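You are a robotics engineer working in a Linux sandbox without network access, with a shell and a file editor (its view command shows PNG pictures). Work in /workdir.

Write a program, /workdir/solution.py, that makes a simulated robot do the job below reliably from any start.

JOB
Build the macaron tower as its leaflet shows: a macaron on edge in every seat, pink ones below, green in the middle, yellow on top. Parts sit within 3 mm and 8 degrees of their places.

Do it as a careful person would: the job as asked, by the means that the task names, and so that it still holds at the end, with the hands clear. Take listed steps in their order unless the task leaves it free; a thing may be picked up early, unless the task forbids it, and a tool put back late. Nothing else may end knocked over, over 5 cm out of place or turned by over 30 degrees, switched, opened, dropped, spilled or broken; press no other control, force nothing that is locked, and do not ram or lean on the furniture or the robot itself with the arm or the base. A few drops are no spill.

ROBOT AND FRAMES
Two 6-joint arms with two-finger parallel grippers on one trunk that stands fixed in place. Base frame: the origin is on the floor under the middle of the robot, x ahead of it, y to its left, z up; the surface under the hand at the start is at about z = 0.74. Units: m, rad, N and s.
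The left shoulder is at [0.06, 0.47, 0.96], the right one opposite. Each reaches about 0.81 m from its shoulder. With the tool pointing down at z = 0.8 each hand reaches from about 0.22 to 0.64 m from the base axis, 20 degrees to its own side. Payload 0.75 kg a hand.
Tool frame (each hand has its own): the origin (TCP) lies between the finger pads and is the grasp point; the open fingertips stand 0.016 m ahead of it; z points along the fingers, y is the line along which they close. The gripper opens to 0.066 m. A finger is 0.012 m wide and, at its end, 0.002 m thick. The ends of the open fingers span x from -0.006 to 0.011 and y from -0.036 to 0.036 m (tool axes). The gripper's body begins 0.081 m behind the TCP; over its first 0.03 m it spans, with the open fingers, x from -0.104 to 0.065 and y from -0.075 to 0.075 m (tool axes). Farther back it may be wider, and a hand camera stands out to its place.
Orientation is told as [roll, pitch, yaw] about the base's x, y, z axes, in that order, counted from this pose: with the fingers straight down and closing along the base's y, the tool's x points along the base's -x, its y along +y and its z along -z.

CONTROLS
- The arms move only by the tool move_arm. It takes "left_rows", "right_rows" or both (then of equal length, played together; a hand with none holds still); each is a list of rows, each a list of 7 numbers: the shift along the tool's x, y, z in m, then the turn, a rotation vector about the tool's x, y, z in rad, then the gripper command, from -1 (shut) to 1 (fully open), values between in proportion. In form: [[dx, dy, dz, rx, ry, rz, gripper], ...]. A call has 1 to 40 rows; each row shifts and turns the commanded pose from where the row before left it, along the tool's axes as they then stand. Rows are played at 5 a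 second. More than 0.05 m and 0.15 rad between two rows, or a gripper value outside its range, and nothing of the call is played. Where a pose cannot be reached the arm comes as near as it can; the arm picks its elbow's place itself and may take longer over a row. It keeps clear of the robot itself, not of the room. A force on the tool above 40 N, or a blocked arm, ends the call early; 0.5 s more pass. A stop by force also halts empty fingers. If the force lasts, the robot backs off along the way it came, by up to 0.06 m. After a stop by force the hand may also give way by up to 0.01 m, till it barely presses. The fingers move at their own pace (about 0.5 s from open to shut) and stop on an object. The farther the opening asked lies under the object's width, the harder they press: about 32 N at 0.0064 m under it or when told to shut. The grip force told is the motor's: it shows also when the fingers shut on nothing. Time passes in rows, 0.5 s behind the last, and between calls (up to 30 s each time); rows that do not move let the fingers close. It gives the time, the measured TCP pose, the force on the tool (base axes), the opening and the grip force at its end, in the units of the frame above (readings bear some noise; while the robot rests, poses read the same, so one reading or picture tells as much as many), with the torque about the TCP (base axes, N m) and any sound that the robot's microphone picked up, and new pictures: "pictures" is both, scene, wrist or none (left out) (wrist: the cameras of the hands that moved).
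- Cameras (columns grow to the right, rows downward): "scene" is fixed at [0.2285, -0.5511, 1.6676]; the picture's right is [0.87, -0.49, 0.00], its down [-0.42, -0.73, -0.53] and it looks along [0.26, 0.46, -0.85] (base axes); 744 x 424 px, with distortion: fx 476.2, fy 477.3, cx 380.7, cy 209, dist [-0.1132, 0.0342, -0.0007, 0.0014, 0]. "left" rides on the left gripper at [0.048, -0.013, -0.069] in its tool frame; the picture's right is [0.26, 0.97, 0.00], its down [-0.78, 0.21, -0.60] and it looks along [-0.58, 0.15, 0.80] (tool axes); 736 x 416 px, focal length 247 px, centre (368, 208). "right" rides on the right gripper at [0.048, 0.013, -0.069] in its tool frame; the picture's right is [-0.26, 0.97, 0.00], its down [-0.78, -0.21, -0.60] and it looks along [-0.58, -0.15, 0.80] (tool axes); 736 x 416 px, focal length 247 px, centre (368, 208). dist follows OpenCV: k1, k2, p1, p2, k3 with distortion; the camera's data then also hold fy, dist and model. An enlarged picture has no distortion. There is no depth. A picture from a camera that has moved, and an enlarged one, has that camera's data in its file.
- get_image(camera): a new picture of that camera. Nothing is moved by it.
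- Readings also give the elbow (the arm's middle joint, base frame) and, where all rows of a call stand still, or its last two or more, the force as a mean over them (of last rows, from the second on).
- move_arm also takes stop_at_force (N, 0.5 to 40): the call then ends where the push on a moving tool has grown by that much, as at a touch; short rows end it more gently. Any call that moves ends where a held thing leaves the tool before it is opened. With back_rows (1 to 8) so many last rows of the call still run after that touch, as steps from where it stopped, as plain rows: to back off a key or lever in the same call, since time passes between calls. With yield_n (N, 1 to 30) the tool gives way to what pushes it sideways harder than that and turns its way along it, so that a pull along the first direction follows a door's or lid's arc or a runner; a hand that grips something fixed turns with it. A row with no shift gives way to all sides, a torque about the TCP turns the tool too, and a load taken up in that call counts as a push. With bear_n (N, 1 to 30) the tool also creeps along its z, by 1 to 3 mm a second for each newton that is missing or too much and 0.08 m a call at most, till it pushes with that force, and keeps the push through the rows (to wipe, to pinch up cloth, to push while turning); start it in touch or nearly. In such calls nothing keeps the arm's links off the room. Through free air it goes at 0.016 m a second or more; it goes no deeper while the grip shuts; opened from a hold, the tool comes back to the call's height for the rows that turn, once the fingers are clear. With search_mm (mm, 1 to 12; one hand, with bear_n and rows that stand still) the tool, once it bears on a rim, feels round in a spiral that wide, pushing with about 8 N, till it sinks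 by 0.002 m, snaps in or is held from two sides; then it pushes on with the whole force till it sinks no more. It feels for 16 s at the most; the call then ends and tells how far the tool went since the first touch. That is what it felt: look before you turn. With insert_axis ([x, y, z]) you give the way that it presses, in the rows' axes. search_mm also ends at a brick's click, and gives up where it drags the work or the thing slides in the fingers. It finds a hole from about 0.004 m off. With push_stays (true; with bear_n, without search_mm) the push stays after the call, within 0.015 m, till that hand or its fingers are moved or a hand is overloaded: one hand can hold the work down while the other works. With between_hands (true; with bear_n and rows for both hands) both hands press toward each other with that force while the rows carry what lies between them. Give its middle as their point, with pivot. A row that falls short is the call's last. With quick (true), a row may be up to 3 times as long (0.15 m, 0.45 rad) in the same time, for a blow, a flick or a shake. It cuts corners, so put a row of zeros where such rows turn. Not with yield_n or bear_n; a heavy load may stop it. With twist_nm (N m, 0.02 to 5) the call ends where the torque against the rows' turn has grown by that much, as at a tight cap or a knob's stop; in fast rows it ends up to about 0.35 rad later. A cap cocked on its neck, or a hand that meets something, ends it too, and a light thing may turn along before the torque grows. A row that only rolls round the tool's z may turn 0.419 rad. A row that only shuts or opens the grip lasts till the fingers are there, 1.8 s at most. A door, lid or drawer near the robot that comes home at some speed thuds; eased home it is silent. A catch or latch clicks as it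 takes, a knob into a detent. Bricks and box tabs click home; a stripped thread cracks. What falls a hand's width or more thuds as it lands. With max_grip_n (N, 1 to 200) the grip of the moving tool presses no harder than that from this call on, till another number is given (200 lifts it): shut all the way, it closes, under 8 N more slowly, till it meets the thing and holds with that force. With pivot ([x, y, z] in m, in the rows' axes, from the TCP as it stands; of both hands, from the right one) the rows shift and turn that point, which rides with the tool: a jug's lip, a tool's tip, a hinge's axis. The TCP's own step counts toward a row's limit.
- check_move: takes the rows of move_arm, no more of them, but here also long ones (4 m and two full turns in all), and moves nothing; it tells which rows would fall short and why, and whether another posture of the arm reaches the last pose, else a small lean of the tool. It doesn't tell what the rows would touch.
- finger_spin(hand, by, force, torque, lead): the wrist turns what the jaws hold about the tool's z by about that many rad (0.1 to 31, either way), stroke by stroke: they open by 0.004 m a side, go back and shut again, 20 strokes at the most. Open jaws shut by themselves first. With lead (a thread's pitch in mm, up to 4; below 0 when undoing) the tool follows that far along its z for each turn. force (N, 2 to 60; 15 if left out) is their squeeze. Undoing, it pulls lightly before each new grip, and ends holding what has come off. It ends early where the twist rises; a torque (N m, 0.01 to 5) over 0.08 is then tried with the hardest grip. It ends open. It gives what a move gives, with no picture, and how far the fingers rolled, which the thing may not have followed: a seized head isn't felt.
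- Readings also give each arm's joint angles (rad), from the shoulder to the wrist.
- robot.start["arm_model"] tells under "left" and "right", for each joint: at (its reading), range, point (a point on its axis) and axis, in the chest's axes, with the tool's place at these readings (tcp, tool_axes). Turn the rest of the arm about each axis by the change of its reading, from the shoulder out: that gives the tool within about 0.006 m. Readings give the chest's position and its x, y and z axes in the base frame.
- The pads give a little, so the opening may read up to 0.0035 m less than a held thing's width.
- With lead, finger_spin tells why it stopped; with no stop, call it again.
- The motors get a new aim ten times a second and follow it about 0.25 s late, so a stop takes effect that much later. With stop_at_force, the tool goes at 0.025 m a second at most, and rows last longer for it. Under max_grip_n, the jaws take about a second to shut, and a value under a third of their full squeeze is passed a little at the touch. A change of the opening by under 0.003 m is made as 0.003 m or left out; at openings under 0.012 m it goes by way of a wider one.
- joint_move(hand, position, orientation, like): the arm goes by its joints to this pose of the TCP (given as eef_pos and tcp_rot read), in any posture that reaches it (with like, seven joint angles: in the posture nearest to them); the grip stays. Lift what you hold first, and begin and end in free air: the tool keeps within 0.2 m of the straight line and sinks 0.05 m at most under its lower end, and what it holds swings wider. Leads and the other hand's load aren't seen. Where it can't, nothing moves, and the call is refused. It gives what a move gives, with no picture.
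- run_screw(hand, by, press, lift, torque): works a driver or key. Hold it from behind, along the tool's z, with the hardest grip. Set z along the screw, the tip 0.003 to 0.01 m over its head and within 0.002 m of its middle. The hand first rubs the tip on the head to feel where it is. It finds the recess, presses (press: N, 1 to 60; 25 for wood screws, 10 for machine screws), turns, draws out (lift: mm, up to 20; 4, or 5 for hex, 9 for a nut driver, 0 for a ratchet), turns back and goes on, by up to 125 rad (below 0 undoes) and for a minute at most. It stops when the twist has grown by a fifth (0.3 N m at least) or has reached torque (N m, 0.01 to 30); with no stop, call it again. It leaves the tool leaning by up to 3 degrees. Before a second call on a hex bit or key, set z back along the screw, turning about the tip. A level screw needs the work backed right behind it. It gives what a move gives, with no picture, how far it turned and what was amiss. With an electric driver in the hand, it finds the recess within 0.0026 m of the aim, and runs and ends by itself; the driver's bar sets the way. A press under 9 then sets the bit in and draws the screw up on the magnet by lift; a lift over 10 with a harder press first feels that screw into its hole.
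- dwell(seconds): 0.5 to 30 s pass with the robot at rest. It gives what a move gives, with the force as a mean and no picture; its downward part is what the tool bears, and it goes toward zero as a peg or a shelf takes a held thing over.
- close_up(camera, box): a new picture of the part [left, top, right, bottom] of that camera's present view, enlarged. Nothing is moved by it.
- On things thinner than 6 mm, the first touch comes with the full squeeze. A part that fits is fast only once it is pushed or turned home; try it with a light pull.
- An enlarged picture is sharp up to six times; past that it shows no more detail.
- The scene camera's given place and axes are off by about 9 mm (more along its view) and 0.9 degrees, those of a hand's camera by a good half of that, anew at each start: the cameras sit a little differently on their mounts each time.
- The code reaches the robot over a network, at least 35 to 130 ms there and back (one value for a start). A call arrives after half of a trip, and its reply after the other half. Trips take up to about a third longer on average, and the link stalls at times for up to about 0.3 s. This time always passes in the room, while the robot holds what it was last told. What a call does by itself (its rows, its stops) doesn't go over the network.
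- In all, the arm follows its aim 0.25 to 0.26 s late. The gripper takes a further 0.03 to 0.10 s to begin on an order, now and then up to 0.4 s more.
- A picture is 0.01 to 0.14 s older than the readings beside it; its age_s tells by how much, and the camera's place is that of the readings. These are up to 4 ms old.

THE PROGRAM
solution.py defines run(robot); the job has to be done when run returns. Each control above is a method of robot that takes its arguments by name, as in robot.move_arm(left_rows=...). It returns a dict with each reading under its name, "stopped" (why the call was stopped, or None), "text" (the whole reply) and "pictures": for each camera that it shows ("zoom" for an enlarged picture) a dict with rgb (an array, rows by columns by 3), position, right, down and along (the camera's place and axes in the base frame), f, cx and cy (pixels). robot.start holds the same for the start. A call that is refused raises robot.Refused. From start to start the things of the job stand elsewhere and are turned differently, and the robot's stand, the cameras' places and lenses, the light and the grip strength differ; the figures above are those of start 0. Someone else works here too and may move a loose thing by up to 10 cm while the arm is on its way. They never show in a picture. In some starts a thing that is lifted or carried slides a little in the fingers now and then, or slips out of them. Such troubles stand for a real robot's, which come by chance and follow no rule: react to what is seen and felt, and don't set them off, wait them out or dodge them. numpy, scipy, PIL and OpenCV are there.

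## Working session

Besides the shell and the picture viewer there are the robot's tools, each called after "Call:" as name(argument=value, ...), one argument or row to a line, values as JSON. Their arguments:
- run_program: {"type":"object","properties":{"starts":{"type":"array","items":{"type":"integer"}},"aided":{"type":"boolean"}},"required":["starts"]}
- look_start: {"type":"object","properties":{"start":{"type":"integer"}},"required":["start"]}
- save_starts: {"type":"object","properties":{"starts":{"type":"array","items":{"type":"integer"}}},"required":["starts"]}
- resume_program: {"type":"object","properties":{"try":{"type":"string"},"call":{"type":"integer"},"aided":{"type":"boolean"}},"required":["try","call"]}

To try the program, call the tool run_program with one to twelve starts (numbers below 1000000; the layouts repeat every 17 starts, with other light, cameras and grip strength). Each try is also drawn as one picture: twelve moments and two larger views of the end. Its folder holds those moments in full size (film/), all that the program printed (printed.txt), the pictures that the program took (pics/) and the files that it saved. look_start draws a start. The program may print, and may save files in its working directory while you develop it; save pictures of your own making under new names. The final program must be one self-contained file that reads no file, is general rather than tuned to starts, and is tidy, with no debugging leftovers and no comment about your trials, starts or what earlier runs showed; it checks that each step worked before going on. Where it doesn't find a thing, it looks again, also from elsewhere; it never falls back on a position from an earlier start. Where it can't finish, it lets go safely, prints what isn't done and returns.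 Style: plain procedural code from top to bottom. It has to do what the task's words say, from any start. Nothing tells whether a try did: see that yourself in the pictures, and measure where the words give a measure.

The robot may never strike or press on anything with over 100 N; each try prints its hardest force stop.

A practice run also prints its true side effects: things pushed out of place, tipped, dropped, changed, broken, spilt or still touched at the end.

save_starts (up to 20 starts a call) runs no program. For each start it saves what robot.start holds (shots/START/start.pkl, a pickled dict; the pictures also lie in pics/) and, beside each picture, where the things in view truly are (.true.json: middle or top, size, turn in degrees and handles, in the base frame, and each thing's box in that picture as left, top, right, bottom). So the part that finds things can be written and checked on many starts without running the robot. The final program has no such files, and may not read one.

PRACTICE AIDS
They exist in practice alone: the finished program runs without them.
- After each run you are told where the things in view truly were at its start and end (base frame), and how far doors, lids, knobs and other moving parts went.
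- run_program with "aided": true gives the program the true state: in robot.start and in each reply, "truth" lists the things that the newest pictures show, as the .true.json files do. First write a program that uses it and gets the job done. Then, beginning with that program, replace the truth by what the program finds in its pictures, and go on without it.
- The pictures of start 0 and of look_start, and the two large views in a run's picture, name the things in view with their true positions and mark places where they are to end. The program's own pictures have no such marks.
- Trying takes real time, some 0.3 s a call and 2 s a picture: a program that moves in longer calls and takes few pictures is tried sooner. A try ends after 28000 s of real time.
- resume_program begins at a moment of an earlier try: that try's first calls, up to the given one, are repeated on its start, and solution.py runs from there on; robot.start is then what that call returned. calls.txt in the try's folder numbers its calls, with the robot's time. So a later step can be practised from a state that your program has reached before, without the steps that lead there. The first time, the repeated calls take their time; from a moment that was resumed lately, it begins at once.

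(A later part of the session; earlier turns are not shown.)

```bash
cd /workdir && wc -l src/*.py && cat dev/ev.sh dev/build.sh dev/resume.sh dev/stress.py
```

```text
   64 src/10_math.py
  185 src/20_solids.py
   61 src/25_search.py
   87 src/30_parts.py
  202 src/40_arm.py
  221 src/50_seeing.py
  209 src/55_colours.py
   97 src/58_reaching.py
  176 src/60_macarons.py
  178 src/70_tiers.py
   78 src/90_run.py
 1558 total
#!/bin/bash
# ev.sh RUN : the troubles of a run, briefly
awk '/ plan /{plan=$0} / target /{t=$0; if (plan !~ /plan (left|right) 0 0\./ && plan !~ /plan (left|right) [5-8] 1\./) print t} / plan /{if ($0 !~ /plan (left|right) 0 0\./ && $0 !~ /plan (left|right) [5-8] 1\./) print} /DROP|BADLY|BLOCKED|TAKE FAILED|TIER FAILED|left the tool|out of reach|force/{print substr($0,1,130)} /PUT FAILED/{if ($5>0) print} /TRUE mac/{ if (match($0,/\?\?[^\x27]*/)) print "        ", substr($0,RSTART,RLENGTH)} /STRAY\?/{ n=NF; if ($(n-2)>0.45) print}' /workdir/runs/$1/log.txt | cut -c1-140
#!/bin/bash
cd /workdir; cat src/*.py dev/trace.py "$@" > solution.py; python3 -m py_compile solution.py
#!/bin/bash
# resume.sh RUN CALL [extra files]
cd /workdir; R=$1; C=$2; shift 2
python3 -c "
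import zlib,base64
print('_RESUME = (%d, %r)'%($C, base64.b64encode(zlib.compress(open('runs/$R/ck%04d.pkl'%$C,'rb').read()))))" > /tmp/resume_blob.py
dev/build.sh /tmp/resume_blob.py "$@"
# ---- development only: lets macarons go in mid-carry to try out the recovery
_DROP = {'p': 0.09, 'dice': None, 'arm': False, 'tiers': 0.12, 'move': 0.045}
_travel = travel
def travel(hand, T, height, speed=0.2):
    if _DROP['dice'] is None: _DROP['dice'] = np.random.default_rng(int(abs(hand['given'].sum() + hand['mount'].sum()) * 1e7) + _T['calls'])
    if hand['held'] is not None and hand.get('_tag') is not hand['taken']:
        hand['_tag'] = hand['taken']
        if hand['load'] is MACARON:
            _DROP['arm'] = not _DROP.get('just') and _DROP['dice'].random() < _DROP['p']
        else:
            _DROP['arm'] = not _DROP.get('tier', {}).get(id(hand['load'])) and _DROP['dice'].random() < _DROP['tiers']
            _DROP.setdefault('tier', {})[id(hand['load'])] = True
        _DROP['just'] = _DROP['arm']
    return _travel(hand, T, height, speed)
_play = play
def play(hand, poses, **options):
    if _DROP['arm'] and hand['held'] is not None and len(poses) > 8:
        _DROP['arm'] = False
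        k = int(_DROP['dice'].integers(1, len(poses)))
        _play(hand, poses[:k]); grip = hand['grip']
        hand['grip'] = float(np.clip(2 * (hand['opening'] + 0.006) / FULL_OPENING - 1, -1, 1)); _play(hand, (poses[k:] + poses[-1:] * 3)[:3])
        trace('DROP', k, len(poses), tool_now(hand)[:3, 3])
        hand['grip'] = grip; _play(hand, [hand['command']] * 3); hand['held'] = None
        return False
    return _play(hand, poses, **options)
_home_in = home_in
def home_in(hand, world, thing, *a):
    if _DROP['dice'] is not None and not is_stray(thing) and not _DROP.get('moved') and _DROP['dice'].random() < _DROP['move'] * (3 if thing['name'] != 'rack' and hand['held'] is None else 1):
        for _ in range(50):
            az, r, yaw = _DROP['dice'].uniform([0, 0.04, -0.3], [6.283, 0.1, 0.3])
            P = pose((r * np.cos(az), r * np.sin(az), 0)) @ thing['pose'] @ rot_z(yaw * _DROP['dice'].integers(2))
            if P[0, 3] > 0.32 and norm((P[:3, 3] - hand['shoulder'])[:2]) < max(0.55, norm((thing['pose'][:3, 3] - hand['shoulder'])[:2])):
                trace('BELIEF SHIFT', thing['name'], inv(thing['pose']) @ P); move_group(thing, P); _DROP['moved'] = True
                break
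    else: _DROP['moved'] = False
    return _home_in(hand, world, thing, *a)
```

```bash
cd /workdir && cat src/10_math.py src/20_solids.py src/25_search.py src/30_parts.py
```

```text
import functools
import heapq

import cv2
import numpy as np
from scipy.spatial import ConvexHull
from scipy.spatial.transform import Rotation

MM = 0.001
DEG = np.pi / 180
UP = np.array([0, 0, 1.0])


# ---------------------------------------------------------------- poses (4 x 4 matrices)

def pose(shift=(0, 0, 0), turn=(0, 0, 0)):
    T = np.eye(4)
    T[:3, :3] = Rotation.from_rotvec(np.array(turn, float)).as_matrix()
    T[:3, 3] = shift
    return T


def rot_x(angle):
    return pose(turn=(angle, 0, 0))


def rot_y(angle):
    return pose(turn=(0, angle, 0))


def rot_z(angle):
    return pose(turn=(0, 0, angle))


def inv(T):
    return np.linalg.inv(T)


def apply(T, points):
    return np.asarray(points) @ T[:3, :3].T + T[:3, 3]


def turn_of(T):
    return Rotation.from_matrix(T[:3, :3]).as_rotvec()


def yaw_of(T):
    return np.arctan2(T[1, 0] - T[0, 1], T[0, 0] + T[1, 1])


def norm(v):
    return np.linalg.norm(v, axis=-1)


def wrap(angle, period=2 * np.pi):
    return (angle + period / 2) % period - period / 2


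def raised(T, height):
    return pose((0, 0, height)) @ T


def azimuth_of(v):
    return np.arctan2(v[1], v[0])

# ---------------------------------------------------------------- shapes made of convex solids

def lathe(profile, sides):
    """Corners of a solid of revolution about z, from (radius, height) pairs in mm."""
    a = np.arange(sides) * 2 * np.pi / sides
    return np.vstack([np.c_[r * np.cos(a), r * np.sin(a), np.full(sides, z)] for r, z in profile]) * MM


def box(x, y, z):
    return np.array([(a, b, c) for a in x for b in y for c in z]) * MM


def shape(solids, spacing=2.5 * MM, crease=35 * DEG, contrast=5):
    """The planes of convex solids, and points along their edges.

    Each edge point has its place, its direction, the normals on both sides, whether it is a crease, its weight,
    and the contrast from which an edge in a picture counts for it."""
    hulls, parts = [], []
    for corners in solids:
        hull = ConvexHull(corners)
        middle = corners.mean(0)
        hulls.append((np.unique(hull.equations.round(6), axis=0), middle, norm(corners - middle).max()))
        face, side = np.nonzero(hull.neighbors > np.arange(len(hull.neighbors))[:, None])
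        n1, n2 = hull.equations[face, :3], hull.equations[hull.neighbors[face, side], :3]
        a, b = corners[hull.simplices[face, (side + 1) % 3]], corners[hull.simplices[face, (side + 2) % 3]]
        count = np.where((n1 * n2).sum(1) < 0.99999, np.maximum(1, np.round(norm(b - a) / spacing)), 0).astype(int)
        k = np.repeat(np.arange(len(count)), count)
        along = np.concatenate([(np.arange(n) + 0.5) / n for n in count if n])[:, None]
        parts.append(np.c_[a[k] + along * (b - a)[k], ((b - a) / norm(b - a)[:, None])[k], n1[k], n2[k],
                           (n1 * n2).sum(1)[k] < np.cos(crease), np.minimum(1, norm(b - a)[k] / count[k] / spacing),
                           np.full(len(k), contrast)])
    return {'hulls': hulls, 'edges': np.vstack(parts)}


def blank(form):
    """A shape that hides what is behind it, but whose own edges are not looked for."""
    return {'hulls': form['hulls'], 'edges': form['edges'][:0]}


def joined(pieces):
    """One shape from (shape, pose) pairs."""
    hulls, edges = [], []
    for form, T in pieces:
        hulls += [(planes @ inv(T), apply(T, middle), radius) for planes, middle, radius in form['hulls']]
        e = form['edges']
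        edges.append(np.hstack([apply(T, e[:, :3]), *(e[:, k:k + 3] @ T[:3, :3].T for k in (3, 6, 9)), e[:, 12:]]))
    return {'hulls': hulls, 'edges': np.vstack(edges)}


def gaps(points, pieces, enough=0.03):
    """The distances from the points to the (shape, pose) pairs, counted up to enough; below 0 inside them."""
    least = np.full(len(points), enough)
    for form, T in pieces:
        p = apply(inv(T), points)
        for planes, middle, radius in form['hulls']:
            k = np.nonzero(norm(p - middle) < radius + enough)[0]
            least[k] = np.minimum(least[k], (p[k] @ planes[:, :3].T + planes[:, 3]).max(1))
    return least


def hidden(points, eye, pieces):
    """Which points are hidden from the eye by the (shape, pose) pairs."""
    result = np.zeros(len(points), bool)
    for form, T in pieces:
        p, e = apply(inv(T), points), apply(inv(T), eye)
        ray = e - p
        for planes, middle, radius in form['hulls']:
            t = np.clip(((middle - p) * ray).sum(1) / (ray * ray).sum(1), 0, 1)
            k = np.nonzero((norm(p + t[:, None] * ray - middle) < radius) & ~result)[0]
            if len(k):
                slope = ray[k] @ planes[:, :3].T + 1e-12
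                t = -(p[k] @ planes[:, :3].T + planes[:, 3] + 0.12 * MM) / slope
                result[k] = np.where(slope < 0, t, 0).max(1).clip(0) < np.where(slope > 0, t, 1).min(1).clip(None, 1)
    return result


def project(view, points):
    """Pixels and depths of points that are given in the frame of the view's camera pose."""
    p = apply(inv(view['pose']), points)
    depth = p[..., 2]
    return p[..., :2] / np.maximum(depth, 0.005)[..., None] * view['f'] + view['centre'], depth


def in_picture(view, pixels, margin=2):
    height, width = view['rgb'].shape[:2]
    return ((pixels > margin) & (pixels < [width - 1 - margin, height - 1 - margin])).all(-1)


def outline(view, form, T, others=(), margin=2):
    """The edge points of a shape that the view shows."""
    e = form['edges']
    eye = view['pose'][:3, 3]
    ray = apply(inv(T), eye) - e[:, :3]
    front1, front2 = (ray * e[:, 6:9]).sum(1) > 0, (ray * e[:, 9:12]).sum(1) > 0
    e = e[(front1 ^ front2) | (front1 & (e[:, 12] > 0))]
    pixels, depth = project(view, apply(T, e[:, :3]))
    e = e[in_picture(view, pixels, margin) & (depth > 0.02)]
    return e[~hidden(apply(T, e[:, :3]), eye, [(form, T), *others])]


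def view_of(picture):
    """A picture without distortion, with its camera's pose."""
    T = np.eye(4)
    T[:3, :3] = Rotation.from_matrix(np.c_[picture['right'], picture['down'], picture['along']]).as_matrix()
    T[:3, 3] = picture['position']
    rgb, f = np.ascontiguousarray(picture['rgb']), picture['f']
    centre = np.array([picture['cx'], picture['cy']]) - 0.5
    if picture.get('dist') is not None:
        given = np.array([[f, 0, centre[0]], [0, picture.get('fy', f), centre[1]], [0, 0, 1]])
        plain = np.array([[f, 0, centre[0]], [0, f, centre[1]], [0, 0, 1]])
        rgb = cv2.undistort(rgb, given, np.array(picture['dist'], float), None, plain)
    return {'rgb': rgb, 'pose': T, 'f': f, 'centre': centre}


def normals_of(view, points, directions):
    """Pixels of edge points, and the edges' normals in the picture."""
    pixels = project(view, points)[0]
    d = project(view, points + 0.2 * MM * directions)[0] - pixels
    return pixels, d[..., ::-1] * [-1, 1] / (norm(d)[..., None] + 1e-9)


def edges_across(view, pixels, normals, reach, contrast):
    """Offsets and strengths (0 to 1) of the picture's edges along each normal."""
    if 'smooth' not in view:
        view['smooth'] = cv2.GaussianBlur(view['rgb'].astype(np.float32), (0, 0), 0.7)
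    steps = np.arange(-reach - 2, reach + 2.1, 0.5)
    profile = 0
    for aside in (-1.5, 0, 1.5):
        at = (pixels + aside * normals[:, ::-1] * [-1, 1])[:, None] + steps[:, None] * normals[:, None]
        profile = profile + cv2.remap(view['smooth'], at.astype(np.float32), None, cv2.INTER_LINEAR,
                                      borderMode=cv2.BORDER_REPLICATE) / 3
    slope = norm(profile[:, 3:] - profile[:, :-3]) / 1.5
    before, here, after = slope[:, :-2], slope[:, 1:-1], slope[:, 2:]
    peak = (here > before) & (here >= after)
    offsets = steps[1:-4] + 0.75 + 0.25 * np.where(peak, (before - after) / (before - 2 * here + after - 1e-6), 0)
    return offsets, peak * here ** 2 / (here ** 2 + contrast[:, None] ** 2)


def match_table(offsets, strengths, grid, width):
    """For each edge point and each offset of the grid: the likeliest edge near it, and how well that bears it out."""
    strongest = np.argsort(-strengths, axis=1)[:, :8]
    offsets, strengths = (np.take_along_axis(values, strongest, 1) for values in (offsets, strengths))
    best = (strengths[:, None] * np.exp(-0.5 * ((offsets[:, None] - grid[:, None]) / width) ** 2)).argmax(2)
    return np.take_along_axis(offsets, best, 1), np.take_along_axis(strengths, best, 1)


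def stepped(T, step):
    """The pose T moved by a shift and a turn about its own axes."""
    return T @ pose(step[:3], step[3:])


def fit(view, form, T, spread, others=(), scatters=(4, 2, 0), blur=1):
    """Pulls a shape's edges onto the picture's edges; spread tells how far each of its six freedoms may go.

    Each round starts from many poses, scattered by so many pixels, and keeps the best.
    Gives the pose and the share of the outline that was found."""
    start, stiffness, dice = T, np.diag(1 / np.array(spread, float) ** 2), np.random.default_rng(0)
    for scatter in scatters:
        edges = outline(view, form, T, others)
        if len(edges) < 10:
            return T, 0
        points, weights, numbers = edges[:, :3], edges[:, 13], np.arange(len(edges))
        pixels, normals = normals_of(view, apply(T, points), edges[:, 3:6] @ T[:3, :3].T)
        J = np.array([((project(view, apply(stepped(T, step), points))[0] - pixels) * normals).sum(1)
                      for step in np.eye(6) * 1e-5]).T / 1e-5
        reach = int(2.5 * scatter + 3 * blur)
        found, grid = edges_across(view, pixels, normals, reach, edges[:, 14]), np.arange(-reach, reach + 0.1, 0.5)
        gone = np.r_[(inv(start) @ T)[:3, 3], turn_of(inv(start) @ T)]
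        cloud = inv(stiffness + 6 * J.T @ (J * weights[:, None]) / weights.sum() / (scatter + 0.01) ** 2)
        steps = dice.normal(size=(1 + int(20 * scatter), 6)) @ np.linalg.cholesky(cloud).T
        steps[0] = 0
        for width in np.array((2, 1.4, 1) if scatter else (1,)) * blur:
            offsets, strengths = match_table(*found, grid, width)
            for _ in range(4):
                moved = steps @ J.T
                k = (2 * (moved + reach)).round().astype(int).clip(0, len(grid) - 1)
                liking = weights * strengths[numbers, k] * np.exp(-0.5 * ((offsets[numbers, k] - moved) / width) ** 2)
                A = stiffness + (liking @ (J[:, :, None] * J[:, None]).reshape(-1, 36)).reshape(-1, 6, 6) / width ** 2
                b = (liking * offsets[numbers, k]) @ J / width ** 2 - stiffness @ gone
                steps = np.linalg.solve(A, b[..., None])[..., 0]
        best = (liking.sum(1) - 0.5 * ((gone + steps) ** 2 @ stiffness.diagonal())).argmax()
        T, score = stepped(T, steps[best]), liking[best].sum() / (weights.sum() + 3)
    return T, score



def cube(reach, step):
    """Shifts on a grid, as far as reach along each axis."""
    line = np.arange(-round(reach / step), round(reach / step) + 1) * step
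    return np.array(np.meshgrid(line, line, line)).reshape(3, -1).T


def best_of(fits):
    return max(fits, key=lambda result: result[1])


def edge_maps(view, blur):
    """For six directions, how near each pixel is to an edge across that direction."""
    grey = cv2.GaussianBlur(view['rgb'].astype(np.float32), (0, 0), 0.9)
    gx, gy = cv2.Sobel(grey, -1, 1, 0) / 8, cv2.Sobel(grey, -1, 0, 1) / 8
    whole = (gx ** 2 + gy ** 2).sum(2)
    maps = []
    for angle in np.arange(6) * np.pi / 6:
        c, s = np.cos(angle), np.sin(angle)
        part = ((gx * c + gy * s) ** 2).sum(2).astype(np.float32)
        beside = [cv2.warpAffine(part, np.array([[1, 0, k * c], [0, 1, k * s]]), part.shape[::-1]) for k in (-1, 1)]
        edge = ((part >= np.maximum(*beside)) * (part / (whole + 1e-6)) ** 4 * part / (part + 16)).astype(np.float32)
        near = np.minimum(1, cv2.GaussianBlur(edge, (0, 0), blur) * blur * 2.5)
        maps.append(near - 0.7 * cv2.GaussianBlur(near, (0, 0), 3 * blur))
    return np.array(maps)


def edge_scores(view, maps, form, T, shifts, others=()):
    """How well the outline of a shape lies on the picture's edges when it is shifted from the pose T."""
    edges = outline(view, form, T, others, margin=-40)
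    if len(edges) < 10:
        return np.zeros(len(shifts))
    edges = edges[np.searchsorted(np.cumsum(edges[:, 13]), np.linspace(0, edges[:, 13].sum(), 302)[1:-1])]
    points = apply(T, edges[:, :3])
    normals = normals_of(view, points, edges[:, 3:6] @ T[:3, :3].T)[1]
    direction = np.round(np.arctan2(normals[:, 1], normals[:, 0]) / (np.pi / 6)).astype(int) % 6
    into_camera = inv(view['pose']).astype(np.float32)
    p = apply(into_camera, points.astype(np.float32)) + (shifts.astype(np.float32) @ into_camera[:3, :3].T)[:, None]
    scale = view['f'] / np.maximum(p[..., 2], 0.005)
    column, row = ((p[..., k] * scale + (view['centre'][k] + 0.5)).astype(int) for k in (0, 1))
    inside = (column > 1) & (column < maps.shape[2] - 2) & (row > 1) & (row < maps.shape[1] - 2)
    return (maps[direction, row * inside, column * inside] * inside).sum(1) / (0.5 * inside.sum(1) + 150)


def search(view, form, T, reach, yaws, others=(), heights=(0,), step=3 * MM, count=3):
    """The likeliest few poses of a shape that stands within reach of T, turned by one of the yaws."""
    maps = edge_maps(view, np.clip(0.5 * step * view['f'] / norm(T[:3, 3] - view['pose'][:3, 3]), 1, 6))
    tiles = int(np.ceil(reach / 0.07))
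    middles = (2 * np.arange(tiles) + 1 - tiles) * reach / tiles
    line = np.arange(-reach / tiles, reach / tiles + step / 2, step)
    shifts = np.array([(x, y, z) for x in line for y in line for z in heights])
    starts = [pose((x, y, 0)) @ T @ rot_z(yaw) for x in middles for y in middles for yaw in yaws]
    scores = np.array([edge_scores(view, maps, form, start, shifts, others) for start in starts])
    places = np.array([start[:3, 3] + shifts for start in starts])
    poses = []
    for _ in range(count):
        i, k = np.unravel_index(scores.argmax(), scores.shape)
        poses.append(pose(shifts[k]) @ starts[i])
        scores[norm((places - places[i, k])[..., :2]) < max(2.5 * step, reach / 10)] = -1
    return poses

# ---------------------------------------------------------------- the parts (sizes in mm)

TABLE = 0.74
LEAN = 10 * DEG
MACARON_RADIUS = 20.5 * MM


def pocket(back_height):
    """A seat: x runs along it, y through the macaron's faces, z up from its floor."""
    walls = [np.array([(x, side * y, z) for x in (-20.4, 20.4)
                       for y, z in ((12.35, -3), (15.1, -3), (15.1, height), (12.35, height - 2))]) * MM
             for side, height in ((-1, back_height), (1, 10.75))]
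    ends = [np.array([(side * x, y, z) for y in (-12.35, 12.35)
                      for x, z in ((9.7, 0), (9.7, -3), (20.4, -3), (20.4, 10.75))]) * MM for side in (-1, 1)]
    return walls + ends


def peg(height):
    """The three-cornered peg on a column; one of its long faces looks along x."""
    return np.vstack([apply(rot_z(k * 120 * DEG), np.array([(6 - cut, side * (5.77 - 0.577 * cut), height + z)]) * MM)
                      for cut, z in ((0, 0), (0, 9.5), (1.8, 12)) for k in range(3) for side in (-1, 1)])


def tier(name, count, first, ring, floor, radius, column, solids):
    floors = [rot_z((first + 360 * k / count - 90) * DEG) @ pose((0, ring * MM, floor * MM)) @ rot_x(LEAN)
              for k in range(count)]
    solids = solids + [lathe([(16.1, floor - 3.3), (14, column)], 32)]
    solids += [apply(T, solid) for T in floors for solid in pocket(17.75)]
    return {'name': name, 'shape': shape(solids), 'radius': radius * MM, 'column': column * MM,
            'period': 360 / count * DEG, 'height': (column + 12) * MM,
            'seats': [T @ pose((0, 0, MACARON_RADIUS)) for T in floors]}


BASE = tier('base', 9, 30, 82, 18.4, 107, 68,
            [lathe([(107, 0), (107, 7.7), (103, 12)], 72), lathe([(98.3, 12), (98.3, 15)], 72), peg(68)])
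MIDDLE = tier('middle tier', 6, 0, 58, 6.3, 78, 56, [lathe([(78, 0), (78, 3)], 72), peg(56)])
TOP = tier('top tier', 3, 30, 36, 6.3, 57, 56,
           [lathe([(57.1, 0), (57.1, 3)], 72), lathe([(8, 56), (6, 60)], 24),
            lathe([(6, 60), (10.6, 67.7), (5.3, 77.7)], 24)])
TOP['height'] = 78 * MM
PEG = shape([peg(0)], 1 * MM, contrast=3)


MACARON_SOLID = apply(rot_x(90 * DEG), lathe([(r, side * z) for side in (-1, 1) for r, z in (
    (7, 11.5), (13, 11.15), (17.2, 9.9), (20.1, 7.6), (20.7, 5.7))], 32))
MACARON = shape([MACARON_SOLID], crease=90 * DEG, contrast=15)
SHELL = ((7, 11.5), (13, 11.2), (17.2, 9.9), (20.3, 7.7), (20.9, 3.2))
LONE_MACARON = shape([apply(rot_x(90 * DEG), lathe(profile, 32))
                      for profile in (SHELL, [(r, -z) for r, z in SHELL], ((17, -3.2), (17, 3.2)))], 1.5 * MM, 60 * DEG, 6)
SLOTS = [pose((x * 45.8 * MM, y * 51.9 * MM, 27.5 * MM)) for x in (-1, 0, 1) for y in (-1, 0, 1)]
SLOT_WALLS = blank(shape([apply(raised(slot, -MACARON_RADIUS), solid) for slot in SLOTS for solid in pocket(10.75)]))
RACK = {'name': 'rack', 'radius': 104 * MM, 'period': np.pi, 'height': 48 * MM, 'seats': SLOTS,
        'shape': joined([(shape([box((-69.6, 69.6), (-77.2, 77.2), (0, 4.3))], contrast=10), np.eye(4)),
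                         (SLOT_WALLS, np.eye(4))])}
STRAY = {'name': 'stray macaron', 'radius': MACARON_RADIUS, 'height': MACARON_RADIUS, 'seats': [np.eye(4)],
         'shape': {'hulls': [], 'edges': MACARON['edges'][:0]}}


def finger_solids(opening):
    """Both fingers in the tool frame."""
    def inner(z):
        return 0.111 * (16 - z)

    wedge = [(x, y, z) for x, outer, z in ((9.2, 1.6, 16), (-0.9, 1.6, 16), (19.7, 27.1, -39.2), (-28.8, 24.7, -58))
             for y in (inner(z), outer)]
    knuckle = [(x, y, z) for x, z in ((19.7, -39.2), (26.9, -45.3), (27.9, -49.3), (27.7, -53), (25.7, -55.8),
                                      (21.8, -58.5), (-10, -58.5)) for y in (inner(z), 26.7)]
    root = [(x, y, z) for x in (-30, 19) for y in (8, 27) for z in (-58, -81)]
    return [(np.array(solid) * MM + [0, opening / 2, 0]) * [1, side, 1]
            for side in (1, -1) for solid in (wedge, knuckle, root)]


def finger_shape(opening):
    """The fingers, with those of their edges that the hand's own camera shows well."""
    form = shape(finger_solids(opening), 1.5 * MM)
    x, _, z = form['edges'][:, :3].T
    form['edges'] = form['edges'][(z > -0.036) | ((z > -0.057) & ((x > 0.0205) | (x < -0.021)))]
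    return form


@functools.lru_cache
def hand_shape(opening):
    """The fingers with the gripper's body and the camera."""
    body = [box((-104, 65), (-40, 40), (-200, -81)), box((-40, 40), (-75, 75), (-111, -81)),
            box((35, 62), (-28, 28), (-81, -62))]
    return shape(finger_solids(opening) + body, 4 * MM)
```

```bash
cd /workdir && cat src/40_arm.py src/50_seeing.py
```

```text
# ---------------------------------------------------------------- the arms

FINGERS_DOWN = rot_y(np.pi)
LOWER_LIMITS = np.array([-3.05, -1.81, 0.2, -3.05, -1.83, -3.05])
UPPER_LIMITS = np.array([3.05, 1.22, 3.1, 3.05, 2.19, 3.05])
FULL_OPENING = 0.066


def tool_pose(hand, q):
    """Forward kinematics; both arms are counted with the right arm's signs."""
    return (pose(hand['shoulder']) @ rot_z(q[0]) @ rot_y(q[1]) @ pose((0.06, 0, 0.3)) @ rot_y(q[2])
            @ pose((0, 0, 0.3)) @ rot_z(q[3]) @ rot_y(q[4]) @ rot_z(q[5]) @ pose((0, 0, 0.1997)))


def joints_for(hand, T, like=None):
    """Inverse kinematics with the elbow up and the wrist as near to like as can be.

    Beyond the arm's length the elbow angle comes out under its limit."""
    wrist = T[:3, 3] - 0.1997 * T[:3, 2] - hand['shoulder']
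    upper, kink = np.hypot(0.06, 0.3), np.arctan2(0.06, 0.3)
    bend = np.arccos(np.clip((wrist @ wrist - upper ** 2 - 0.09) / (0.6 * upper), -1, 1))
    waist = np.arctan2(wrist[1], wrist[0])
    lift = np.arctan2(norm(wrist[:2]), wrist[2]) - np.arctan2(0.3 * np.sin(bend), upper + 0.3 * np.cos(bend)) - kink
    M = (rot_z(waist) @ rot_y(lift + bend + kink))[:3, :3].T @ T[:3, :3]
    postures = [np.array([waist, lift, bend + kink, np.arctan2(s * M[1, 2], s * M[0, 2]),
                          s * np.arccos(np.clip(M[2, 2], -1, 1)), np.arctan2(s * M[2, 1], -s * M[2, 0])]) for s in (1, -1)]
    return min(postures, key=lambda q: abs(q[3] - (0 if like is None else like[3])))


def within_limits(q):
    return q.clip(LOWER_LIMITS + 0.002, UPPER_LIMITS - 0.002)


def note_readings(hand, reply):
    side = hand['side']
    T = np.eye(4)
    T[:3, :3] = Rotation.from_euler('xyz', reply[side + '_tcp_rot']).as_matrix()
    T[:3, 3] = reply[side + '_eef_pos']
    like = np.delete(reply[side + '_joint angles'], 2) * np.where([1, 0, 0, 1, 0, 1], -hand['sign'], 1)
    hand.update(read=T @ FINGERS_DOWN, opening=reply[side + '_opening'], reply=reply)
    hand['q'] = joints_for(hand, hand['read'], like)


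def new_hand(robot, side):
    start = robot.start
    hand = {'robot': robot, 'side': side, 'sign': 1 if side == 'left' else -1, 'grip': 1.0, 'bias': np.eye(4),
            'shoulder': np.array(start['chest position']) + start['arm_model'][side]['point'][1],
            'lag': np.array([[0, 14, 8, 0, 0, 0], [5, 13.5, 7.5, 2.5, 2, 5]]).T * 0.001,
            'doubt': np.array([np.diag([0.006, 0.003]) ** 2] * 6), 'anchored': False, 'held': None}
    note_readings(hand, start)
    lens = view_of(start['pictures'][side])
    hand.update(command=hand['read'], lens=lens, given=inv(hand['read']) @ lens['pose'])
    return hand


def play(hand, poses, **options):
    """Plays the commanded poses as rows; tells whether all were played."""
    for first in range(0, len(poses), 40):
        rows = []
        for T in poses[first:first + 40]:
            step = inv(hand['command']) @ T
            rows.append([*step[:3, 3].tolist(), *turn_of(step).tolist(), hand['grip']])
            hand['command'] = T
        reply = hand['robot'].move_arm(**{hand['side'] + '_rows': rows}, **options)
        note_readings(hand, reply)
        if reply['stopped'] or 'out of reach' in reply['text']:
            hand.update(command=hand['read'], anchored=False)
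            if 'left the tool' in reply['text']:
                hand['held'] = None
            return False
    return True


def anchor(hand):
    """Gives the arm its present pose outright, so that the rows count from a known command again."""
    robot, side = hand['robot'], hand['side']
    T = tool_pose(hand, within_limits(hand['q'] - hand['lag'][:, 0]))
    angles = Rotation.from_matrix((T @ FINGERS_DOWN)[:3, :3]).as_euler('xyz')
    try:
        reply = robot.joint_move(hand=side, position=T[:3, 3].tolist(), orientation=angles.tolist(),
                                 like=list(hand['reply'][side + '_joint angles']))
    except robot.Refused:
        trace('anchor refused')
        return
    note_readings(hand, reply)
    hand.update(command=hand['read'] if reply['stopped'] else T, anchored=not reply['stopped'])


def rows_between(hand, q_from, q_to, speed):
    """Commanded poses along a straight line in joint space, at a speed of the TCP in m/s."""
    line = [tool_pose(hand, q_from + (q_to - q_from) * t) for t in np.linspace(0, 1, 9)]
    steps = [inv(a) @ b for a, b in zip(line, line[1:])]
    count = int(8 * max(max(norm(s[:3, 3]) * 5 / speed, norm(turn_of(s)) / min(0.14, 2 * speed)) for s in steps)) + 1
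    return [tool_pose(hand, q_from + (q_to - q_from) * k / count) for k in range(1, count + 1)]


def follow(hand, path, speed, learn=True, **options):
    """Takes the joints' readings along a path.

    A joint rests off its command by its sag, and by its friction against the way it came. Both are taken up
    beforehand, and a Kalman filter learns them from where the joint ends (but not from a stretched elbow)."""
    q, command, poses = hand['q'], joints_for(hand, hand['command'], hand['q']), []
    travelled = norm(path[-1][:3] - q[:3]) + 0.3 * np.abs(path[-1] - q)
    for goal in map(within_limits, path):
        way = np.c_[np.ones(6), -np.clip((goal - q) / 0.002, -1, 1)]
        lag = (hand['lag'] * way).sum(1)
        first, last = within_limits(q - lag), within_limits(goal - lag)
        poses += rows_between(hand, command, first, 0.2) + rows_between(hand, first, last, speed)
        q, command = goal, last
    played = play(hand, poses, **options)
    if played and learn:
        hand['doubt'][:, 0, 0] += (0.01 * travelled) ** 2 + 0.0005 ** 2
        hand['doubt'][:, 1, 1] += (0.001 * travelled) ** 2
        spread = np.einsum('jab,jb->ja', hand['doubt'], way)
        variance = (spread * way).sum(1) + 0.002 ** 2
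        gain = spread / variance[:, None]
        surprise, folding = hand['q'] - q, np.array([0, -0.5, 1, 0, -0.5, 0])
        surprise -= folding * surprise[2] * np.exp(-(q[2] / 0.7) ** 4)
        hand['lag'] += gain * surprise.clip(-3 * variance ** 0.5, 3 * variance ** 0.5)[:, None]
        hand['doubt'] -= gain[:, :, None] * spread[:, None, :]
    return played


def tool_now(hand):
    """Where the tool truly is, as far as the last look tells."""
    return hand['read'] @ hand['bias']


def corrected(hand):
    """Whether a look has told the error of the readings since the hand last travelled."""
    return not np.array_equal(hand['bias'], np.eye(4))


def joints_to(hand, T, like=None):
    return joints_for(hand, T @ inv(hand['bias']), hand['q'] if like is None else like)


def glide(hand, T, speed=0.04, **options):
    """A short move straight to a pose."""
    return follow(hand, [joints_to(hand, T)], speed, **options)


def line_up(hand, T, onward, tolerance=1 * MM):
    """Comes to a pose so that every joint's friction is already set for the move onward from there."""
    goal = joints_to(hand, T)
    before = goal - np.where(joints_to(hand, onward) > goal, 0.005, -0.005)
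    for _ in range(3):
        if not (follow(hand, [before], 0.05) and follow(hand, [goal], 0.05)):
            return False
        if norm((tool_now(hand) - T)[:3, 3]) < tolerance:
            break
    trace('lined', inv(T) @ tool_now(hand))
    return True


def set_grip(hand, opening, force=200):
    hand['grip'] = float(np.clip(2 * opening / FULL_OPENING - 1, -1, 1))
    return play(hand, [hand['command']] * 3, max_grip_n=force)


def holds(hand):
    """Whether the fingers are still shut on something of the right width; if not, the hand counts as empty."""
    if hand['held'] is not None and abs(hand['opening'] - hand['width']) > 3.5 * MM:
        hand['held'] = None
    return hand['held'] is not None


def back_off(hand, way, distances):
    start = tool_now(hand)
    return all(glide(hand, pose(way * distance) @ start, max(0.04, 2 * distance)) for distance in distances)


def strain(hand, T):
    """How near the joints come to their limits at a pose, or the wrist to being straight; over 1 is too near."""
    q = joints_to(hand, T, np.zeros(6))
    room = np.minimum(q - LOWER_LIMITS, UPPER_LIMITS - q) / [0.1, 0.1, 0.22, 1.3, 0.08, 0.2]
    return float(np.exp(1 - room.min()) + 0.7 * np.exp(-(q[4] / 0.3) ** 2))


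def travel(hand, T, height, speed=0.2):
    """Goes up to a height, across, and down to a pose."""
    def high(P):
        return within_limits(joints_to(hand, raised(P, max(0, height - P[2, 3])), np.zeros(6)))

    hand['bias'] = np.eye(4)
    first, last = high(tool_now(hand)), high(T)
    if not hand['anchored']:
        follow(hand, [first], 0.1, learn=False)
        anchor(hand)
    middle = high(tool_pose(hand, (first + last) / 2))
    if np.abs(middle - (first + last) / 2).max() > 0.5:
        middle = (first + last) / 2
    return follow(hand, [first, middle, last, joints_to(hand, T, np.zeros(6))], speed)


def rest(hand, height, inward=10 * DEG):
    """Folds the arm in front of its shoulder."""
    T = pose((*hand['shoulder'][:2], 1.0)) @ rot_z(-hand['sign'] * inward) @ pose((0.26, 0, 0)) @ FINGERS_DOWN
    return norm((tool_now(hand) - T)[:3, 3]) < 0.03 or travel(hand, T, height, 0.25)


# ---------------------------------------------------------------- the things, and seeing them

UPRIGHT_SPREAD = [0.01, 0.01, 0.004, 0.01, 0.01, 0.1]
# Shares of an outline that have to be found; a rack also fits fairly well when it is off by a whole slot.
SEEN, WELL_SEEN, RACK_WELL_SEEN = 0.42, 0.52, 0.72


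def new_thing(kind, T, colour=None):
    """A thing knows the colours in its seats, the group with which it is stacked, and the holds that failed on it."""
    thing = {**kind, 'pose': T, 'filled': [colour] * len(kind['seats']), 'fallen': kind is STRAY, 'failed': []}
    thing['group'] = [thing]
    return thing


def is_stray(thing):
    return thing['name'] == STRAY['name']


def standing(world):
    """The things that stand upright on the table."""
    return [thing for thing in world['things'] if thing is thing['group'][0] and not thing['fallen']]


def pieces_of(things, skip=(None, None)):
    """The (shape, pose) pairs of things and their macarons, but for the one in the seat (thing, index) that is skipped.

    Macarons in a tier lie too loosely to be measured by."""
    pieces = []
    for thing in things:
        form = MACARON if thing['name'] == 'rack' else blank(MACARON)
        pieces += [(thing['shape'], thing['pose'])]
        pieces += [(form, thing['pose'] @ seat) for k, seat in enumerate(thing['seats'])
                   if thing['filled'][k] and not (thing is skip[0] and k == skip[1])]
    return pieces


def form_of(thing):
    """The shape of a thing's whole group, in the thing's frame."""
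    return joined([(piece, inv(thing['pose']) @ T) for piece, T in pieces_of(thing['group'])])


def move_group(thing, T):
    change = T @ inv(thing['pose'])
    for member in thing['group']:
        member['pose'] = change @ member['pose']


def in_hand(hand):
    """The (shape, pose) pairs of the fingers and of what they hold."""
    tool = tool_now(hand)
    return [(finger_shape(hand['opening']), tool)] + ([(hand['load'], tool @ hand['held'])] if hand['held'] is not None else [])


def calibrate(hand, picture):
    """Finds where the hand's camera truly sits, from the fingers in its picture."""
    view, fingers = {**view_of(picture), 'pose': hand['given']}, finger_shape(hand['opening'])
    shifts = cube(16 * MM, 1 * MM)
    T = pose(shifts[edge_scores(view, edge_maps(view, 3), fingers, np.eye(4), shifts).argmax()])
    T, score = fit(view, fingers, T, [0.005] * 3 + [0.006] * 3)
    hand['mount'] = inv(T) @ hand['given']
    trace('calibrate', hand['side'], T, score)
    return score > 0.55


def box_around(view, point, radius):
    """The part of a view that shows a ball, in the picture's proportions."""
    size = np.array(view['rgb'].shape[1::-1])
    middle, depth = project(view, point)
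    half = size / 2 * np.clip(2 * radius * view['f'] / max(depth, 0.05) / size[1], 1 / 6, 1)
    middle = middle.clip(half, size - half)
    return np.r_[middle - half, middle + half].round().astype(int).tolist()


def snapshot(hand, point=None, radius=None):
    """A view from the hand's camera; with a point and a radius, enlarged to that ball."""
    robot, side, camera = hand['robot'], hand['side'], tool_now(hand) @ hand['mount']
    if point is None:
        picture = robot.get_image(camera=side)['pictures'][side]
    else:
        part = box_around({**hand['lens'], 'pose': camera}, point, radius)
        picture = robot.close_up(camera=side, box=part)['pictures']['zoom']
    return {**view_of(picture), 'pose': camera}


def locate(view, form, T, reach, yaws, others=(), heights=(-0.006, 0, 0.006), count=2, tilt=0.1):
    """The best fit of a shape near the pose T, and its score; a fit that shows far less of it than T counts less."""
    def shown(P):
        return outline(view, form, P, others)[:, 13].sum() + 1

    starts = search(view, form, T, reach, yaws, others, heights, 3 * MM if reach < 0.05 else 4 * MM, count)
    fits = [fit(view, form, start, [0.02] * 3 + [tilt, tilt, 0.1], others, (6, 4, 2, 0)) for start in starts]
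    return best_of((P, score * min(1, 2.5 * shown(P) / shown(T))) for P, score in fits)


def upright(T, height):
    return pose((T[0, 3], T[1, 3], height)) @ rot_z(yaw_of(T))


def yaws_for(kind, limit=np.pi):
    """Turns up to a limit, close enough for a search of that kind of thing."""
    limit = min(limit, kind['period'] / 2)
    return np.linspace(-limit, limit, 2 * int(np.ceil(limit * kind['radius'] / (15 * MM))) + 1)


def measure(hand, view, thing, others=(), reach=0.018, wider=True):
    """Measures a thing against the hand, and gives the view in the hand's corrected frame, or None.

    A thing that hasn't fallen stands upright at a known height, so any tilt or rise is the error of the hand's readings."""
    tool, known, form, others = tool_now(hand), thing['pose'], form_of(thing), [*in_hand(hand), *others]
    T, score = locate(view, form, known, 0.018, np.array([-5, 0, 5]) * DEG, others, tilt=0.015 if corrected(hand) else 0.1)
    sure = RACK_WELL_SEEN if thing['name'] == RACK['name'] and not corrected(hand) else WELL_SEEN
    for limit, doubt in ((12 * DEG, 0), (np.pi, 0.1)):
        if wider and (score < sure or (reach > 0.018 and not doubt)):
            P, found = locate(view, form, known, 0.13, yaws_for(thing, limit), others, (-0.008, 0.008), 4)
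            T, score = (P, found) if found > score + doubt else (T, score)
    trace('look', thing['name'], inv(known) @ T, score, view=view, form=form, at=T, others=others)
    change = upright(T, 0) @ inv(T)
    change[:3, 3] = tool[:3, 3] - change[:3, :3] @ tool[:3, 3]
    change = np.eye(4) if thing['fallen'] else raised(change, known[2, 3] - (change @ T)[2, 3])
    bias = hand['bias'] @ inv(tool) @ change @ tool
    if score < SEEN or norm(turn_of(bias)) > 12 * DEG or norm(bias[:3, 3]) > 0.025:
        return None
    move_group(thing, change @ T)
    hand['bias'] = bias
    return {**view, 'pose': change @ view['pose']}


def viewpoint(hand, point, height, swing, back):
    """A pose from which the hand's camera shows a point between the open fingers."""
    away = point - hand['shoulder']
    back = max(back, norm(away[:2]) - 0.53)
    return pose((*point[:2], height)) @ rot_z(azimuth_of(away) + swing) @ pose((-back, 0, 0)) @ FINGERS_DOWN


def safe_height(world):
    """A height at which the TCP takes a macaron over everything."""
    return max(thing['pose'][2, 3] + thing['height'] for thing in world['things']) + 0.07


def nearer_first(world, point):
    return sorted(world['hands'], key=lambda hand: norm(point - hand['shoulder']))


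def make_room(world, hand):
    """Takes the other arm out of a hand's way."""
    for other in world['hands']:
        if other is not hand:
            rest(other, safe_height(world))


def hover(hand, world, point, rise=0, swing=0, back=0):
    """Takes a hand to where its camera looks down at a point."""
    height = max(safe_height(world), 0.92) + rise
    make_room(world, hand)
    travel(hand, viewpoint(hand, point, height, swing, back), height)
    if hand['held'] is None and hand['grip'] < 1:
        set_grip(hand, FULL_OPENING)


VIEWPOINTS = ((0.03, 0, 0.03), (0, 0.3, 0.17), (0.04, -0.4, 0.15), (0.06, 0, 0.22))


def inspect(hand, world, thing, enough=lambda view: True):
    """Looks at a thing from some way off, and again from elsewhere till it is seen well enough."""
    for way in VIEWPOINTS:
        hover(hand, world, thing['pose'][:3, 3], *way)
        view = measure(hand, snapshot(hand), thing, reach=0.13)
        if view and enough(view):
            return True
    return False


def overviews(world, middle):
    """Views of the table, each with a function that enlarges it: the scene camera's, then the nearer hand's."""
    robot = world['robot']
    for inward in (65 * DEG, -10 * DEG):
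        for hand in world['hands']:
            rest(hand, max(1.0, safe_height(world)), inward)
        view = view_of(robot.get_image(camera='scene')['pictures']['scene'])
        yield view, lambda point, radius: view_of(
            robot.close_up(camera='scene', box=box_around(view, point, radius))['pictures']['zoom'])
    for aside in (-0.15, 0.15):
        point = middle + (0, aside, 0)
        hand = nearer_first(world, point)[0]
        hover(hand, world, point, 0.12, 0, 0.05)
        yield snapshot(hand), lambda point, radius: snapshot(hand, point, radius)


def spot(world, thing):
    """Searches a thing's whole part of the table for it."""
    form, (middle, reach) = form_of(thing), thing['region']
    for view, enlarge in overviews(world, middle):
        starts = search(view, form, pose(middle), reach, yaws_for(thing), step=5 * MM, count=6)
        fits = [fit(view, form, T, UPRIGHT_SPREAD, scatters=(2, 0)) for T in starts]
        for T, rough in sorted(fits, key=lambda result: -result[1])[:3]:
            zoom = enlarge(raised(T, 0.02)[:3, 3], 1.3 * thing['radius'])
            T, score = locate(zoom, form, T, 0.012, np.array([-6, 0, 6]) * DEG, heights=(0,))
            trace('scene', thing['name'], T, rough, score, view=zoom, form=form)
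            if score > WELL_SEEN:
                move_group(thing, upright(T, TABLE))
                return True
    return False


def find(hand, world, thing, enough=lambda view: True):
    """Inspects a thing where it was, and if it isn't there, wherever it is spotted."""
    return inspect(hand, world, thing, enough) or (
        hand['held'] is None and spot(world, thing['group'][0]) and inspect(hand, world, thing, enough))


def read_key(hand, thing):
    """Turns a tier's pose by whole seats till the model's peg lies on the true one; tells whether that is clear."""
    top = pose((0, 0, thing['column']))
    view = snapshot(hand, (thing['pose'] @ top)[:3, 3], 0.03)
    turns = [rot_z(angle) for angle in np.arange(0, 119 * DEG, thing['period'])]
    scores = [fit(view, PEG, thing['pose'] @ top @ turn, [0.001] * 3 + [0.005] * 3, blur=1.5)[1]
              for turn in turns]
    thing['pose'] = thing['pose'] @ turns[np.argmax(scores)]
    trace('key', thing['name'], np.array(scores), view=view, form=PEG, at=thing['pose'] @ top)
    return max(scores) > 1.2 * sorted(scores)[-2]
```

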